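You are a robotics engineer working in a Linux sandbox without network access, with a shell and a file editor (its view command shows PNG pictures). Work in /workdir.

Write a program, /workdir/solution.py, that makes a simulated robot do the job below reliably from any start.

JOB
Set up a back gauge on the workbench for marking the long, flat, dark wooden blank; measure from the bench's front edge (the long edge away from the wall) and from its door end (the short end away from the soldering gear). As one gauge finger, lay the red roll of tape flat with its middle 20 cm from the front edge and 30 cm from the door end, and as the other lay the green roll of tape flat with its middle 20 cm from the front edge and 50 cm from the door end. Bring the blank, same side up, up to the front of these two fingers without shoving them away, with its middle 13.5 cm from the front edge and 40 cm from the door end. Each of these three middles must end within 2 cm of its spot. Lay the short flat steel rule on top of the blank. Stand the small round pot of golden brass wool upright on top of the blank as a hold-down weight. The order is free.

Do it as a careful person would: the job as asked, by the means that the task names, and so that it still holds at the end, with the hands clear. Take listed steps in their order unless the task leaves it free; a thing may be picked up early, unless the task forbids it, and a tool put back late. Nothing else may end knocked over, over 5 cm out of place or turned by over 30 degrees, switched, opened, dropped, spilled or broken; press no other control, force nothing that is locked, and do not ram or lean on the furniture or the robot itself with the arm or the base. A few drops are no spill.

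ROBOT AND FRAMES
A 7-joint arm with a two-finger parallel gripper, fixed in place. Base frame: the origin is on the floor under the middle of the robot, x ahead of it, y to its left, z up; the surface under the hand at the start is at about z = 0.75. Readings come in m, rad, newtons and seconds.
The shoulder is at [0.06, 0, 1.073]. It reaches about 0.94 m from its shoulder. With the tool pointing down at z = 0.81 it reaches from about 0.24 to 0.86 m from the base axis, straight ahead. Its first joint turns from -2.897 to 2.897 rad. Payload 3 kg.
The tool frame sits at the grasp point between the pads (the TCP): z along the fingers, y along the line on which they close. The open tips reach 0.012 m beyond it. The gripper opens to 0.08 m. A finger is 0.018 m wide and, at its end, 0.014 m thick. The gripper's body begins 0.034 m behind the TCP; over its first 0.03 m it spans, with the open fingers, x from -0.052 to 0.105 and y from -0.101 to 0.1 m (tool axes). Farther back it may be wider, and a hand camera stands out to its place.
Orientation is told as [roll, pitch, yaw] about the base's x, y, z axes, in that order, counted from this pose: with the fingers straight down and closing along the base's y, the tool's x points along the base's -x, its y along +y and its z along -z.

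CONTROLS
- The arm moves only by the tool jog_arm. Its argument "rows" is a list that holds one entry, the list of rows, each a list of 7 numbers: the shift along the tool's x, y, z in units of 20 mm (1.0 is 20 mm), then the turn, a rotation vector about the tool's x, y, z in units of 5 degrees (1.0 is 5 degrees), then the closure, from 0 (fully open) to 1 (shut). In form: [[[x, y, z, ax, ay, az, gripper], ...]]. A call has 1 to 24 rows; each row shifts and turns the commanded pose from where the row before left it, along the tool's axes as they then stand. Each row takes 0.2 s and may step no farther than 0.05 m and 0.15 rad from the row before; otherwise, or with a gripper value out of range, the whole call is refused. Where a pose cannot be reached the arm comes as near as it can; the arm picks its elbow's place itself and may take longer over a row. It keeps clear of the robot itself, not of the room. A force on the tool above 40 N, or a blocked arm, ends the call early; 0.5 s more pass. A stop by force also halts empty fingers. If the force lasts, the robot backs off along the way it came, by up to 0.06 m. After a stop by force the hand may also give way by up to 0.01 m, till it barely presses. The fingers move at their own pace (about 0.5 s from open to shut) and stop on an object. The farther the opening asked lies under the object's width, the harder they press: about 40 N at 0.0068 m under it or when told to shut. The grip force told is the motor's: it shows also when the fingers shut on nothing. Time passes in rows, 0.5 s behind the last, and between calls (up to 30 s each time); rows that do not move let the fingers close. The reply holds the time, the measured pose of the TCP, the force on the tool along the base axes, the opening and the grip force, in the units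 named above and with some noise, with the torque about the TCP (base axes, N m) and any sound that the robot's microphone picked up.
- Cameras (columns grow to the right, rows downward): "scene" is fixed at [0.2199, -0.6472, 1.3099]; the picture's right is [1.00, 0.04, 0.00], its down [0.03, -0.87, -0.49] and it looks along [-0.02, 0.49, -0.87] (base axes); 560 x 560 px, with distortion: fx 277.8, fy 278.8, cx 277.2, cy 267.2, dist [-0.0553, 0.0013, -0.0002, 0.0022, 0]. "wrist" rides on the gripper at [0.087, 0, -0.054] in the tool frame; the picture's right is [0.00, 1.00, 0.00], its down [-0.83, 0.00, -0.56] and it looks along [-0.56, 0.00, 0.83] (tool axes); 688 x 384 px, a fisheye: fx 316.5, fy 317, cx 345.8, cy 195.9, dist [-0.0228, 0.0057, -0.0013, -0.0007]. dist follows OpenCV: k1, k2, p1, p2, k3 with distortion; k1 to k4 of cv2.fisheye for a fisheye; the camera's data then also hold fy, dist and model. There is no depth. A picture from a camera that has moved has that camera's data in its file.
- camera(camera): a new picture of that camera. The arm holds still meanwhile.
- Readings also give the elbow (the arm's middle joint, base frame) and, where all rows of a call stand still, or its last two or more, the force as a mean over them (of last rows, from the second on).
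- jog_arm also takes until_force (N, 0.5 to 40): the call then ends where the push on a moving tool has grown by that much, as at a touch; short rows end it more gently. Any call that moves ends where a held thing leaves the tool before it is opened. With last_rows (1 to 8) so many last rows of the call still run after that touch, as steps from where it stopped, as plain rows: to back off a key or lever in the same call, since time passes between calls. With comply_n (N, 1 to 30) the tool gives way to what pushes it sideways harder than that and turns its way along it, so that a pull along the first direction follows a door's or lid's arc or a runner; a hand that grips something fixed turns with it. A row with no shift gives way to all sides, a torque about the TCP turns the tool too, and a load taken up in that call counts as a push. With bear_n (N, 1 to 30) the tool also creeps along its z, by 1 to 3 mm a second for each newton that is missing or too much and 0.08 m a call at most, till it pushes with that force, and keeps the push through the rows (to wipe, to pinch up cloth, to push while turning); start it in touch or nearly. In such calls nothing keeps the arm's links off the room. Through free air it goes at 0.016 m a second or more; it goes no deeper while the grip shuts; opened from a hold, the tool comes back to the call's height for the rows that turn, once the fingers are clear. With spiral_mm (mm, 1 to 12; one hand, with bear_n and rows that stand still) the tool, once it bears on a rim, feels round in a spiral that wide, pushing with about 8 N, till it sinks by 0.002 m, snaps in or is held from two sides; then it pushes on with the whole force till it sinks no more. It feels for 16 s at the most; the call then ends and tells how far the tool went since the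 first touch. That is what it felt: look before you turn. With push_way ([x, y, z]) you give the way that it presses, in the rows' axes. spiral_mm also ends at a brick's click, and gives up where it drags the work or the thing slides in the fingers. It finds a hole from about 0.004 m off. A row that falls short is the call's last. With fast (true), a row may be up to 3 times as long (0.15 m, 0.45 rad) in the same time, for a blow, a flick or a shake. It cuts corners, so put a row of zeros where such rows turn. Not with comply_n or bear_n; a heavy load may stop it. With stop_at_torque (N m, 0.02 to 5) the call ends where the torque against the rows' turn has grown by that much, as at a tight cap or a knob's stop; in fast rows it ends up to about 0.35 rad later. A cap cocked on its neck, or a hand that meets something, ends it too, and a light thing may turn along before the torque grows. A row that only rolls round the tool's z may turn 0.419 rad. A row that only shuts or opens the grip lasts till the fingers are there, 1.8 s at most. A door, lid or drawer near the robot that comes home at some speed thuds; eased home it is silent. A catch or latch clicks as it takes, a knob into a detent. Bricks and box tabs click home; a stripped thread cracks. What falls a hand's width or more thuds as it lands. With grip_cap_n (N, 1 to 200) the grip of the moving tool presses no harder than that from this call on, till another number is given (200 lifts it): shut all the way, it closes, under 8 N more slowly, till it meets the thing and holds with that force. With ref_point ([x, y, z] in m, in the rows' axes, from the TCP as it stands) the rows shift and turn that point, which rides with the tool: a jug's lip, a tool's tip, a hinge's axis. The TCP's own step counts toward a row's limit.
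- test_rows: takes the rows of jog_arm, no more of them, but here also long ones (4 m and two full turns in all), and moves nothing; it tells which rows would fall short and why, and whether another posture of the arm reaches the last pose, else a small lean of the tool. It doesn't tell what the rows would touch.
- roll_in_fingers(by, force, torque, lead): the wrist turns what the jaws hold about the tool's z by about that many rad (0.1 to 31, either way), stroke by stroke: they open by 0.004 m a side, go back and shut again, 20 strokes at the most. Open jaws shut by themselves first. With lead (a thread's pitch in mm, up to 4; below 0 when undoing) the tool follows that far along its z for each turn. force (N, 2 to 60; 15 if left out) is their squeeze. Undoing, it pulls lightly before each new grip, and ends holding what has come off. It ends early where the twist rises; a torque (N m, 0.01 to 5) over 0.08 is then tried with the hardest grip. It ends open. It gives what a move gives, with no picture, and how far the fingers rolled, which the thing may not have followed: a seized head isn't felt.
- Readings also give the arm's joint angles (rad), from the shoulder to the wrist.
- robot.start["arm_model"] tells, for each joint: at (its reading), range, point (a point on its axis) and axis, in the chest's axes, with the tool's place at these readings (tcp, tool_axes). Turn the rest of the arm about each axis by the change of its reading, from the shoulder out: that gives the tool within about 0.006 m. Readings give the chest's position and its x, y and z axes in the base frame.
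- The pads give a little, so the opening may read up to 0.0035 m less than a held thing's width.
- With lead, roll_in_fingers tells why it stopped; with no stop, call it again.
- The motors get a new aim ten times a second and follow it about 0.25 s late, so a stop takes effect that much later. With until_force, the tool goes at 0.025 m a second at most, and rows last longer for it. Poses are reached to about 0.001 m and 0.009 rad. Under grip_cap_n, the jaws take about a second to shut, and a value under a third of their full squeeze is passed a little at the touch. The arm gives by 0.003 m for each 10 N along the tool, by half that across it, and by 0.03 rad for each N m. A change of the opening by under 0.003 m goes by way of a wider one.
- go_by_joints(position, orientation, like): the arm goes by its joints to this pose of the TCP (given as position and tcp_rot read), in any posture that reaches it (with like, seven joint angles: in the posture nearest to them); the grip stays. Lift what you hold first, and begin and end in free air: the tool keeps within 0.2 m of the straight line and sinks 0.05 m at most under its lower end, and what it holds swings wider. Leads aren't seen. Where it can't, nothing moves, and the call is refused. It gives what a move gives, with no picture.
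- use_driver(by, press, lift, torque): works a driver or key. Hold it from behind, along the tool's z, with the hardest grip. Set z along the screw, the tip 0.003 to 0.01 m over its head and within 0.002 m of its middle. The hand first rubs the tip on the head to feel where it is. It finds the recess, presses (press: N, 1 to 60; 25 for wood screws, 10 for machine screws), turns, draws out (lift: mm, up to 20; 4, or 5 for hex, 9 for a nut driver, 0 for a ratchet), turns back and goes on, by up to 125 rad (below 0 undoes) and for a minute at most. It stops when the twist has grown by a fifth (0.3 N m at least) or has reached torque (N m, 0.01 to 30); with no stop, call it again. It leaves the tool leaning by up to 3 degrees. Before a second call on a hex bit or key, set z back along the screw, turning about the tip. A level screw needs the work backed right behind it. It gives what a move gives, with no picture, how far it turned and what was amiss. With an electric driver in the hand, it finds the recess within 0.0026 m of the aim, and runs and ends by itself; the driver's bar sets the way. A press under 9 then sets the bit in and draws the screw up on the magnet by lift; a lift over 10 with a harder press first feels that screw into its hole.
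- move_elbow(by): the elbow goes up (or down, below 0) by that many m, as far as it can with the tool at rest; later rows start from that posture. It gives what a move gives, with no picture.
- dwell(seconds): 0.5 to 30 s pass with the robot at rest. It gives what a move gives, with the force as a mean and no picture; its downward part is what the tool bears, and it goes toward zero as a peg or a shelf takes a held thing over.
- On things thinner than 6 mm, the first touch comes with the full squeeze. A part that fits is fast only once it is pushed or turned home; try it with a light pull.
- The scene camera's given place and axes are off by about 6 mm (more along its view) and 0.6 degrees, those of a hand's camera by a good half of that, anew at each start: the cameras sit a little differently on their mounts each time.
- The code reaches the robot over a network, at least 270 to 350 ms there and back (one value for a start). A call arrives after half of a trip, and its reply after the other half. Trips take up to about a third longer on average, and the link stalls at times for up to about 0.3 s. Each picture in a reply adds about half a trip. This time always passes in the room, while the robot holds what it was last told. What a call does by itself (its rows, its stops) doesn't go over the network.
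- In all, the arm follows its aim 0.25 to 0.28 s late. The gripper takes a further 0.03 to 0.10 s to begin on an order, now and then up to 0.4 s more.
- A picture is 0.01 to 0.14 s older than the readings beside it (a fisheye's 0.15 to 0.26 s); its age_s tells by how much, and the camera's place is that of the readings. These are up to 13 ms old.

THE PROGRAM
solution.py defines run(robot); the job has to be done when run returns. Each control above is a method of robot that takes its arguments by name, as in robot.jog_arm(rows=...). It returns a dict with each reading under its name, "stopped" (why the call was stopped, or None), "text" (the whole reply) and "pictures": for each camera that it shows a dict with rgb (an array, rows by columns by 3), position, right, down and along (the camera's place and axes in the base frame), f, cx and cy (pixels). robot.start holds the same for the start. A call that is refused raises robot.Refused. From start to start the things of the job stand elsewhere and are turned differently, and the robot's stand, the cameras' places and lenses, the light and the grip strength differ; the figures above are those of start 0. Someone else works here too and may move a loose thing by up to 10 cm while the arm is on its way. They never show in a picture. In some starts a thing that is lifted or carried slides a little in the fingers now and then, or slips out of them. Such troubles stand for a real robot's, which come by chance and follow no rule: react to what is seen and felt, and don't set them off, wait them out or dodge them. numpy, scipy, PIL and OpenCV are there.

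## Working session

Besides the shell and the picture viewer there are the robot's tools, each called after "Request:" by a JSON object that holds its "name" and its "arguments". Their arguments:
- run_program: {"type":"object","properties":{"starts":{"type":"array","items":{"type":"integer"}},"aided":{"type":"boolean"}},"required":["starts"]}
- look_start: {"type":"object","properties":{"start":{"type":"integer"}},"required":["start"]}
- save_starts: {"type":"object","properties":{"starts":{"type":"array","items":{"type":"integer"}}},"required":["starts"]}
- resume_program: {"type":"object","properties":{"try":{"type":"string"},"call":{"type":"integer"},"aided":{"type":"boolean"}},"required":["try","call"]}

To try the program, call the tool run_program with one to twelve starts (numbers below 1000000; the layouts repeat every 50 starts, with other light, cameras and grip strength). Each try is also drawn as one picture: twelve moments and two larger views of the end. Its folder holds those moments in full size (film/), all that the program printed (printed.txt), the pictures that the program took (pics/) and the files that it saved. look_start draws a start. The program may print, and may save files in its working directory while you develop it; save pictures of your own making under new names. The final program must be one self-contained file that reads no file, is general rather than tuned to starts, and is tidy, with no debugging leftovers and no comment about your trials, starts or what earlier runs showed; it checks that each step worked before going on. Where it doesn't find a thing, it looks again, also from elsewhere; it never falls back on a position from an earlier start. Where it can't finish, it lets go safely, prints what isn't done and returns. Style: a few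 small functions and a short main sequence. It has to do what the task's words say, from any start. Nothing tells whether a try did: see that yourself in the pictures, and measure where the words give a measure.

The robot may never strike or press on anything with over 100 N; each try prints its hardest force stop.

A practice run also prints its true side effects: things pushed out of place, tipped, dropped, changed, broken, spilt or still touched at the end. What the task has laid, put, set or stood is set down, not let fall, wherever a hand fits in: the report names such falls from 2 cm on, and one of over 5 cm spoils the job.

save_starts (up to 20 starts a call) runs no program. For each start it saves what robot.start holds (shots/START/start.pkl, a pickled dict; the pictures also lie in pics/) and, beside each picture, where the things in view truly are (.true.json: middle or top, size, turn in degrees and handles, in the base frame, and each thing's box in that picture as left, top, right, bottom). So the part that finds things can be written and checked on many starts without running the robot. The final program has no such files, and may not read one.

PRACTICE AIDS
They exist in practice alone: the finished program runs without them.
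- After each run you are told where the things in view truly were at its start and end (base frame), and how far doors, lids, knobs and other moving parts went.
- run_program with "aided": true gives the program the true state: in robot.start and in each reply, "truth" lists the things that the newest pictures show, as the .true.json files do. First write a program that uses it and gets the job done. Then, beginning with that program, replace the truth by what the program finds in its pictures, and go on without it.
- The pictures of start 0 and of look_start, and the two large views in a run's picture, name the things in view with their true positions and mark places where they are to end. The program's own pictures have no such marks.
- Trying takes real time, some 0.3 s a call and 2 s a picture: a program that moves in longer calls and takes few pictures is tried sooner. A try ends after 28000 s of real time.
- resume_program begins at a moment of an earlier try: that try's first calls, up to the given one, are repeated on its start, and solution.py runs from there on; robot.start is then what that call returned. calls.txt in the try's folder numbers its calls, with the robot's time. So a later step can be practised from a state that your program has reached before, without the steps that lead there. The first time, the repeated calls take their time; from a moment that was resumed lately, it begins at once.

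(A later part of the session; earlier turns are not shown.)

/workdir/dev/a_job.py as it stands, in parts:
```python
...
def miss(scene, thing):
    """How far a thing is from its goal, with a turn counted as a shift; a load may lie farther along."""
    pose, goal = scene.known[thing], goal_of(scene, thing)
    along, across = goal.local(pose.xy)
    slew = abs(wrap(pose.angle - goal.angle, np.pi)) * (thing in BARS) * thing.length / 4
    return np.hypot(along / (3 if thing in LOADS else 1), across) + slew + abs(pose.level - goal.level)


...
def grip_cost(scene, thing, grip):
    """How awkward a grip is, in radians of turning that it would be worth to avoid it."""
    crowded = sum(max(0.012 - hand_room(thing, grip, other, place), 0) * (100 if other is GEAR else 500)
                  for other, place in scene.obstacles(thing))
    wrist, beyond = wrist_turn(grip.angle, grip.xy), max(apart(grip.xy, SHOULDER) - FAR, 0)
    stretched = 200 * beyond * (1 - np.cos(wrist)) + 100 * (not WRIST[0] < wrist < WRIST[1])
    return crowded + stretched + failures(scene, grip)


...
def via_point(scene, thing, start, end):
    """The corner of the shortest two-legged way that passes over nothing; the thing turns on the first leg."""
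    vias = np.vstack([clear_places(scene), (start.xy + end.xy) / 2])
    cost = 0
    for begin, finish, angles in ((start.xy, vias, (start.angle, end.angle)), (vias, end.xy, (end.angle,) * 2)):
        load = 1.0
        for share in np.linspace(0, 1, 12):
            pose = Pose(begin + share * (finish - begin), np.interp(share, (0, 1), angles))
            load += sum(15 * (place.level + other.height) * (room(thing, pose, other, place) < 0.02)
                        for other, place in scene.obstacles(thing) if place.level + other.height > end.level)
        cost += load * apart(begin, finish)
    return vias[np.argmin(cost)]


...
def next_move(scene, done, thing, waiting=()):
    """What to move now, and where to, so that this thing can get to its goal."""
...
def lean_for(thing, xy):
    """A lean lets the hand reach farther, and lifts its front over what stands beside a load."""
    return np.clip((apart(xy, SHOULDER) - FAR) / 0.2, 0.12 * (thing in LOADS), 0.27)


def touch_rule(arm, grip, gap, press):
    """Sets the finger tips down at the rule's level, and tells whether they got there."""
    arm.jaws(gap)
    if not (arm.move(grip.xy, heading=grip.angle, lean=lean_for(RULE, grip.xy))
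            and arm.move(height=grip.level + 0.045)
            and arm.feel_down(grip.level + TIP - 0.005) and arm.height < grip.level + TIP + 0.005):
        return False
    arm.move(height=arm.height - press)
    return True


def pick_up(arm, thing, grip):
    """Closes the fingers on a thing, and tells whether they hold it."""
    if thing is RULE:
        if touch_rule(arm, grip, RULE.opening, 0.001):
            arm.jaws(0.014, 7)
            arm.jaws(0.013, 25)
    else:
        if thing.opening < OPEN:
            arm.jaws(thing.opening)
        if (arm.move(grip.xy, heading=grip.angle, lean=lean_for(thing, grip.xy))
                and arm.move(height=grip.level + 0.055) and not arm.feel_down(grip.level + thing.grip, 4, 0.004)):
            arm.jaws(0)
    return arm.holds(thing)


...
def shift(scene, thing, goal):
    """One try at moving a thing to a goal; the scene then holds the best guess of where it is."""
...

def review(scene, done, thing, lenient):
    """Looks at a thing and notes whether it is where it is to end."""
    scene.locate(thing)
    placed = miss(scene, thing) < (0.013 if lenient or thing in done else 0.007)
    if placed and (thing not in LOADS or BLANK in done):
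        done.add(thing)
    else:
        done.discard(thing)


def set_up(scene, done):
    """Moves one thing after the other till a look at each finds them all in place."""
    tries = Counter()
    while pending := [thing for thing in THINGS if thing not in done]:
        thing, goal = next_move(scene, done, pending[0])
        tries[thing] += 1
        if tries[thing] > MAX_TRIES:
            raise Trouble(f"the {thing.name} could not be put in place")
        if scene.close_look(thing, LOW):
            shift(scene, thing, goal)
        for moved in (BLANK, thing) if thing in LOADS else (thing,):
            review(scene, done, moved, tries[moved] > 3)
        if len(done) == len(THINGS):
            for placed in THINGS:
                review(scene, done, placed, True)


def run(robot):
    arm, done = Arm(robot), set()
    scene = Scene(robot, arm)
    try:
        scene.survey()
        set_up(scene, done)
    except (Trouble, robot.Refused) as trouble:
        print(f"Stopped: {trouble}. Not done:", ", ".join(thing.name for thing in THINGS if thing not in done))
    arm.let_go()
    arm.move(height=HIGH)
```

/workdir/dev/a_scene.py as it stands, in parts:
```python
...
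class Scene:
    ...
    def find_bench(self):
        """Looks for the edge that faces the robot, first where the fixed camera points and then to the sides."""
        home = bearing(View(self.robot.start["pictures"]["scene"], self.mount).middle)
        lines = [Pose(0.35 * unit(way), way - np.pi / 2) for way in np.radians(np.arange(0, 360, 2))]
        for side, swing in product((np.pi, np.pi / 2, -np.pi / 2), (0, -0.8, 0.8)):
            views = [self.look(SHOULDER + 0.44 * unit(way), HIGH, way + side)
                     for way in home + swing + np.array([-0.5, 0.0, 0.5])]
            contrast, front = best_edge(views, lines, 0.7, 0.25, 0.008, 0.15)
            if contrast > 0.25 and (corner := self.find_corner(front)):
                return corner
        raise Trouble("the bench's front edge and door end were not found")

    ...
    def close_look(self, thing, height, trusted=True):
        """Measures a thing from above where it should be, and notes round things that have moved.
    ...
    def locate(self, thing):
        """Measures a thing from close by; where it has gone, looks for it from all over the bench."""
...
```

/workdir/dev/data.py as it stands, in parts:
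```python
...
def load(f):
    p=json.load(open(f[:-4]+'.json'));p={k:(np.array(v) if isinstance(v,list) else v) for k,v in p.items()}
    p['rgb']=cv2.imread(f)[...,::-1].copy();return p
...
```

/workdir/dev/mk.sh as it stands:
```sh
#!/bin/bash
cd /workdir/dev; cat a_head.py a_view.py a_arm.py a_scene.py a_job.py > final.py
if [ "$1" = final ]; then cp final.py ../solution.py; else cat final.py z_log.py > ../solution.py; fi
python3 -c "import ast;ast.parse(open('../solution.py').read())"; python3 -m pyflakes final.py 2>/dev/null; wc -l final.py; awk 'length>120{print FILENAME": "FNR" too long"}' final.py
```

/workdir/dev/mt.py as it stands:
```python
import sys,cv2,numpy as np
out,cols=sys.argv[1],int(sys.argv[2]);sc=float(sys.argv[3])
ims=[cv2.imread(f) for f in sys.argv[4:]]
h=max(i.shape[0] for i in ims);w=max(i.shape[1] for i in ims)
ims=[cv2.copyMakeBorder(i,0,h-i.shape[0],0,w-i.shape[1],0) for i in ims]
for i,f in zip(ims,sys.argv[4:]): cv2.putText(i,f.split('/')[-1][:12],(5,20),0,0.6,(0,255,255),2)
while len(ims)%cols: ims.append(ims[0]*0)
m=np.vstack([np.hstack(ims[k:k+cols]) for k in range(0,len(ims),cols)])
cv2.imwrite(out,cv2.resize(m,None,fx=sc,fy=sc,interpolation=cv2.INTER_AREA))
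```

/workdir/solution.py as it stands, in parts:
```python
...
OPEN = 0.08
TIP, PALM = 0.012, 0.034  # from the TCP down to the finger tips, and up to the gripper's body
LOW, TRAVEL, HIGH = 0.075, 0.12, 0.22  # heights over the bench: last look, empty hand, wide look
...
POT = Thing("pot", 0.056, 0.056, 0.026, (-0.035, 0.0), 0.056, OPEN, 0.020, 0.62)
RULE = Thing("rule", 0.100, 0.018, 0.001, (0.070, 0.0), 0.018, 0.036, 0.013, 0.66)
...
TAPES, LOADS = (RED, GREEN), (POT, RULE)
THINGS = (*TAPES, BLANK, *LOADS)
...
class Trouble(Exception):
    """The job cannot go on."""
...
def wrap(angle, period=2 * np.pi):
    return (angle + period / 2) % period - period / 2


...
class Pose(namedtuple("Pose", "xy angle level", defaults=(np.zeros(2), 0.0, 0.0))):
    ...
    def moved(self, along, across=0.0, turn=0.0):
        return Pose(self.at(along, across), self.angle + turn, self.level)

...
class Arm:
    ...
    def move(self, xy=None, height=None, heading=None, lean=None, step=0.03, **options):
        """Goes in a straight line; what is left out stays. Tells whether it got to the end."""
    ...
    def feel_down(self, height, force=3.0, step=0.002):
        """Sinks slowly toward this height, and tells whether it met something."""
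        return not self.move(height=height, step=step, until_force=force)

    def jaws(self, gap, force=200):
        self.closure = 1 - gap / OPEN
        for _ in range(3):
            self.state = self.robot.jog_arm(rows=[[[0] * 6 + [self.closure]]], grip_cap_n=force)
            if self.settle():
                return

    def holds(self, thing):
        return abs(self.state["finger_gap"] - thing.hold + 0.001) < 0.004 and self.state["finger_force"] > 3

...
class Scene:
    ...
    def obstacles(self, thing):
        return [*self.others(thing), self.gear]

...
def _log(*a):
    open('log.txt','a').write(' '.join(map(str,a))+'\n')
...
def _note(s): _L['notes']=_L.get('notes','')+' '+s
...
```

View /workdir/dev/m.png

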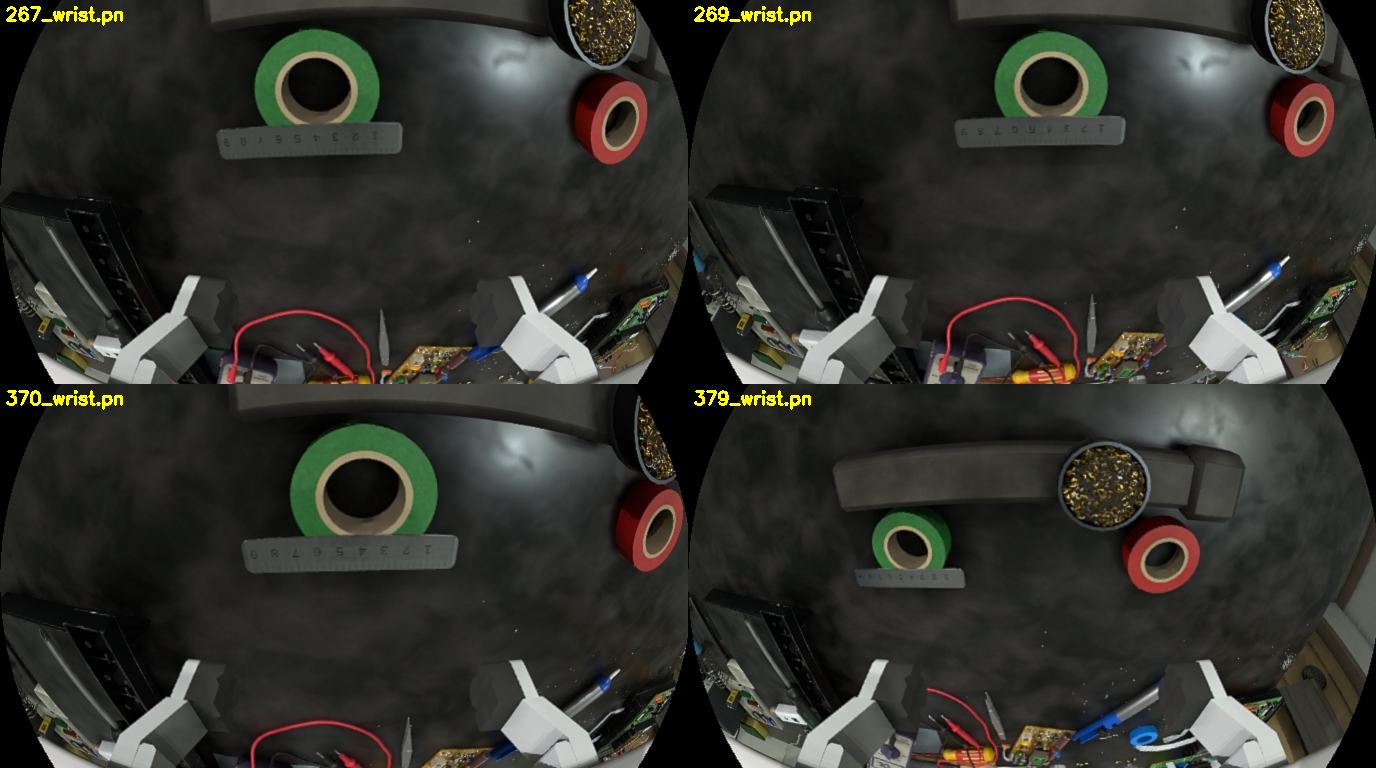

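```bash
cd /workdir/dev && python3 - <<'E'
p='a_job.py';s=open(p).read()
old=s[s.index('def touch_rule('):s.index('def pick_up(')]
new='''def touch_rule(arm, grip, gap, press):
    """Sets the finger tips down at the rule's level, and tells whether they got there."""
    arm.jaws(gap)
    if not (arm.move(grip.xy, heading=grip.angle, lean=lean_for(RULE, grip.xy))
            and arm.move(height=grip.level + 0.045)):
        return False
    touched = arm.feel_down(grip.level + TIP - 0.003)  # beside a narrow support they meet nothing
    if arm.height > grip.level + TIP + 0.005:
        return False
    return not touched or arm.move(height=arm.height - press)


'''
s=s.replace(old,new)
s=s.replace('''for other, place in scene.obstacles(thing) if place.level + other.height > end.level)''','''for other, place in scene.obstacles(thing))''')
open(p,'w').write(s)
E
./mk.sh; cat > z_sab.py <<'E'


# ---- development only: releases loads at awkward places
MAX_TRIES=25
_PLANS=[{POT:[(0.40,0.160,0),(0.47,0.225,0),(0.40,0.172,0)],RULE:[(0.505,0.225,0),(0.455,0.205,0),(0.42,0.160,0),(0.47,0.17,0)]},
        {POT:[(0.525,0.228,0),(0.44,0.165,0),(0.50,0.205,0)],RULE:[(0.50,0.20,0),(0.42,0.165,60),(0.50,0.237,0),(0.41,0.18,0)]},
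        {POT:[(0.335,0.175,0),(0.40,0.157,0),(0.465,0.20,0)],RULE:[(0.44,0.19,20),(0.53,0.235,45),(0.46,0.157,0),(0.41,0.20,90)]}]
_c2=carry
def carry(sc,thing,pick,place,goal):
    plan=_PLANS[int(abs(sc.robot.start['position'][0])*1e4)%3 if _K is None else _K].get(thing)
    if plan and sc.arm.holds(thing):
        u,v,a=plan.pop(0);arm=sc.arm;g=sc.bench.moved(u,v,np.radians(a))
        arm.move(height=0.037+thing.grip)
        hd=arm.heading+wrap(g.angle-arm.heading,np.pi) if thing is RULE else None
        arm.move(g.xy,heading=hd,step=0.018)
        arm.jaws(min(thing.hold+0.008,OPEN));arm.move(height=TRAVEL)
        _log('SABOTAGE',thing.name,u,v,a);_note('SAB');return False
    return _c2(sc,thing,pick,place,goal)
E
for k in 0; do (cat ../solution.py z_sab.py; echo "_K=$k") > s.py; cp s.py ../solution.py; done
```

```text
852 final.py
```

Request:
{"name": "run_program", "arguments": {"starts": [111], "aided": true}}

```text
start 111: the program ran to its end; ended at 317 s after 183 calls; force stops 0; side effects: brass wool tipped; picture: runs/039_start111/film.png
truly, at the start (base frame, m): insulating tape middle [0.318, 0.629, 0.759], turned -45.0 degrees; workbench front top [0.205, 0.46, 0.75], turned -45.0 degrees; insulating tape middle [0.254, 0.694, 0.759], turned 114.0 degrees; dark timber offcut middle [0.193, 0.388, 0.765], turned -45.0 degrees; steel rule middle [0.396, 0.58, 0.751], turned -45.0 degrees; brass wool tip cleaner middle [0.39, 0.543, 0.764], turned 37.0 degrees; player front panel middle [0.53, 0.562, 0.789], turned 40.0 degrees; large cross screwdriver middle [0.529, 0.495, 0.795], turned -133.0 degrees; player top cover middle [0.606, 0.507, 0.765], turned -50.0 degrees; red lead plug middle [0.519, 0.65, 0.789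], turned -68.0 degrees; black lead plug middle [0.513, 0.666, 0.789], turned -68.0 degrees; white vape middle [0.662, 0.518, 0.791], turned -31.0 degrees; soldering iron middle [0.723, 0.292, 0.789], turned 45.0 degrees; oval cap middle [0.645, 0.578, 0.792], turned -67.0 degrees; meter dial middle [0.553, 0.683, 0.796], turned to 90.0 degrees (shut 0.0, open 180.0); multimeter middle [0.571, 0.69, 0.787], turned -68.0 degrees
truly, at the end (base frame, m): insulating tape middle [0.098, 0.669, 0.759], turned -45.0 degrees; workbench front top [0.205, 0.46, 0.75], turned -45.0 degrees; insulating tape middle [0.239, 0.52, 0.759], turned 107.0 degrees; dark timber offcut middle [0.127, 0.553, 0.765], turned -43.0 degrees; steel rule middle [0.395, 0.579, 0.751], turned -45.0 degrees; brass wool tip cleaner middle [0.17, 0.58, 0.778], turned -53.0 degrees; soldering iron middle [0.723, 0.292, 0.789], turned 45.0 degrees; solder reel middle [0.752, 0.218, 0.761], turned 45.0 degrees; iron stand middle [0.731, 0.3, 0.779], turned -45.0 degrees; iron cord middle [0.822, 0.155, 0.755]; cleaning dish middle [0.73, 0.402, 0.76], turned -45.0 degrees; new glass fuse middle [0.858, 0.36, 0.757], turned -45.0 degrees; new switcher chip middle [0.825, 0.393, 0.756], turned -35.0 degrees; new switcher chip middle [0.808, 0.41, 0.756], turned -45.0 degrees; soldering station cord middle [0.969, 0.104, 0.765]; station power switch middle [0.979, 0.252, 0.809], turned to -12.0 degrees (shut -12.0, open 12.0)
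truly, parts that move: meter dial turns from 0 (shut) to 180 (open) degrees: 90 at the start, 90 to 90 on the way, 90 at the end; tweezers leg turns from 0 (shut) to 4 (open) degrees: -0 at the start, -0 to -0 on the way, -0 at the end; pump plunger slides from 0 (shut) to 36 (open) mm: 34 at the start, 34 to 34 on the way, 34 at the end; pump release button slides from 0 (shut) to 2 (open) mm: -0 at the start, -0 to -0 on the way, -0 at the end; narrow ribbon cable turns from -12 (shut) to 80 (open) degrees: 2 at the start, 2 to 2 on the way, 2 at the end; wide ribbon cable turns from -12 (shut) to 80 (open) degrees: -0 at the start, -0 to -0 on the way, -0 at the end; volume shaft turns from 0 (shut) to 270 (open) degrees: 0 at the start, 0 to 0 on the way, 0 at the end; temperature dial turns from -125 (shut) to 125 (open) degrees: -125 at the start, -125 to -125 on the way, -125 at the end
Stopped: the pot was not found. Not done: pot, rule
end t=317 pics=57 cpu=11  front0.57/0.16 f0.42 f0.41 f0.42 f0.41 f0.35 bench[-2.8, 1.2] red gre bla pot SAB pot SAB pot SAB
```

```bash
cd /workdir && grep -n -A200 "SABOTAGE" runs/039_start111/log.txt | grep -v "see .* \(red\|green\|blank\)" | cut -c1-170 | head -60; python3 - <<'E'
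import json
T=json.load(open('runs/039_start111/truth.json'))
for k,t in enumerate(T):
    for x in t:
        if 'brass' in x['name'] and k>30: print(k+1,x['centre'],x['tilt'],x['foot_top_z'])
E
python3 dev/mt.py dev/m.png 2 1 $(ls runs/039_start111/pics/*wrist.png | sed -n '35p;41,43p')
```

```text
83:SABOTAGE pot 0.4 0.16 0
86-  see 32 pot 0.54/-0.00/0.12 (0.564 0.280) 0 0.000 err -3.2 -15.5 lev 0.000 tilt 0
88- close 32 blank 0.17 True t=197
89-REVIEW blank 0.0020 True
92- close 33 pot 0.12 False t=201
93-  see 34 pot 0.98/-0.00/-0.00/0.01 (0.571 0.295) 0 0.000 err 3.3 -1.0 lev 0.000 tilt 0
94-  see 35 pot 0.95/0.00 (0.566 0.297) 0 0.000 err -1.4 1.0 lev 0.000 tilt 0
95- close 35 pot 0.12 True t=209
96-REVIEW pot 0.1925 False
97-  see 36 pot 0.95/-0.00 (0.565 0.297) 0 0.000 err -2.6 1.5 lev 0.000 tilt 0
98- close 36 pot 0.075 True t=212
99-PICK pot True (0.564 0.297) hd 15 h 0.0197 gap 0.0549 t=219
100:SABOTAGE pot 0.47 0.225 0
103-  see 37 pot 0.57/0.49/0.12 (0.464 0.236) 0 0.000 err -8.1 9.8 lev -0.005 tilt 30
105- close 37 blank 0.17 True t=229
106-REVIEW blank 0.0023 True
109-  see 38 pot 0.52/0.59/0.02 (0.463 0.235) 0 0.000 err -9.1 8.8 lev -0.005 tilt 30
110- close 38 pot 0.12 True t=233
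111-REVIEW pot 0.1257 False
113-  see 39 pot 0.47/0.52/0.00 (0.463 0.235) 0 0.000 err -8.5 9.3 lev -0.005 tilt 30
114- close 39 pot 0.075 True t=236
115-PICK pot True (0.463 0.235) hd 150 h 0.0194 gap 0.0548 t=244
116:SABOTAGE pot 0.4 0.172 0
120- close 40 blank 0.17 True t=254
121-REVIEW blank 0.0023 True
123- close 41 pot 0.12 False t=258
32 [0.355, 0.547, 0.763] 0 [0.75, 0.776]
33 [0.355, 0.547, 0.763] 0 [0.75, 0.776]
34 [0.355, 0.547, 0.763] 0 [0.75, 0.776]
35 [0.355, 0.547, 0.763] 0 [0.75, 0.776]
36 [0.355, 0.547, 0.763] 0 [0.75, 0.776]
37 [0.238, 0.565, 0.775] 30 [0.745, 0.806]
38 [0.238, 0.565, 0.775] 30 [0.745, 0.806]
39 [0.238, 0.565, 0.775] 30 [0.745, 0.806]
40 [0.17, 0.58, 0.778] 90 [0.74, 0.815]
41 [0.17, 0.58, 0.778] 90 [0.74, 0.815]
42 [0.17, 0.58, 0.778] 90 [0.74, 0.815]
43 [0.17, 0.58, 0.778] 90 [0.74, 0.815]
44 [0.17, 0.58, 0.778] 90 [0.74, 0.815]
45 [0.17, 0.58, 0.778] 90 [0.74, 0.815]
46 [0.17, 0.58, 0.778] 90 [0.74, 0.815]
47 [0.17, 0.58, 0.778] 90 [0.74, 0.815]
48 [0.17, 0.58, 0.778] 90 [0.74, 0.815]
49 [0.17, 0.58, 0.778] 90 [0.74, 0.815]
50 [0.17, 0.58, 0.778] 90 [0.74, 0.815]
51 [0.17, 0.58, 0.778] 90 [0.74, 0.815]
52 [0.17, 0.58, 0.778] 90 [0.74, 0.815]
53 [0.17, 0.58, 0.778] 90 [0.74, 0.815]
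54 [0.17, 0.58, 0.778] 90 [0.74, 0.815]
55 [0.17, 0.58, 0.778] 90 [0.74, 0.815]
56 [0.17, 0.58, 0.778] 90 [0.74, 0.815]
57 [0.17, 0.58, 0.778] 90 [0.74, 0.815]
```

View /workdir/dev/m.png

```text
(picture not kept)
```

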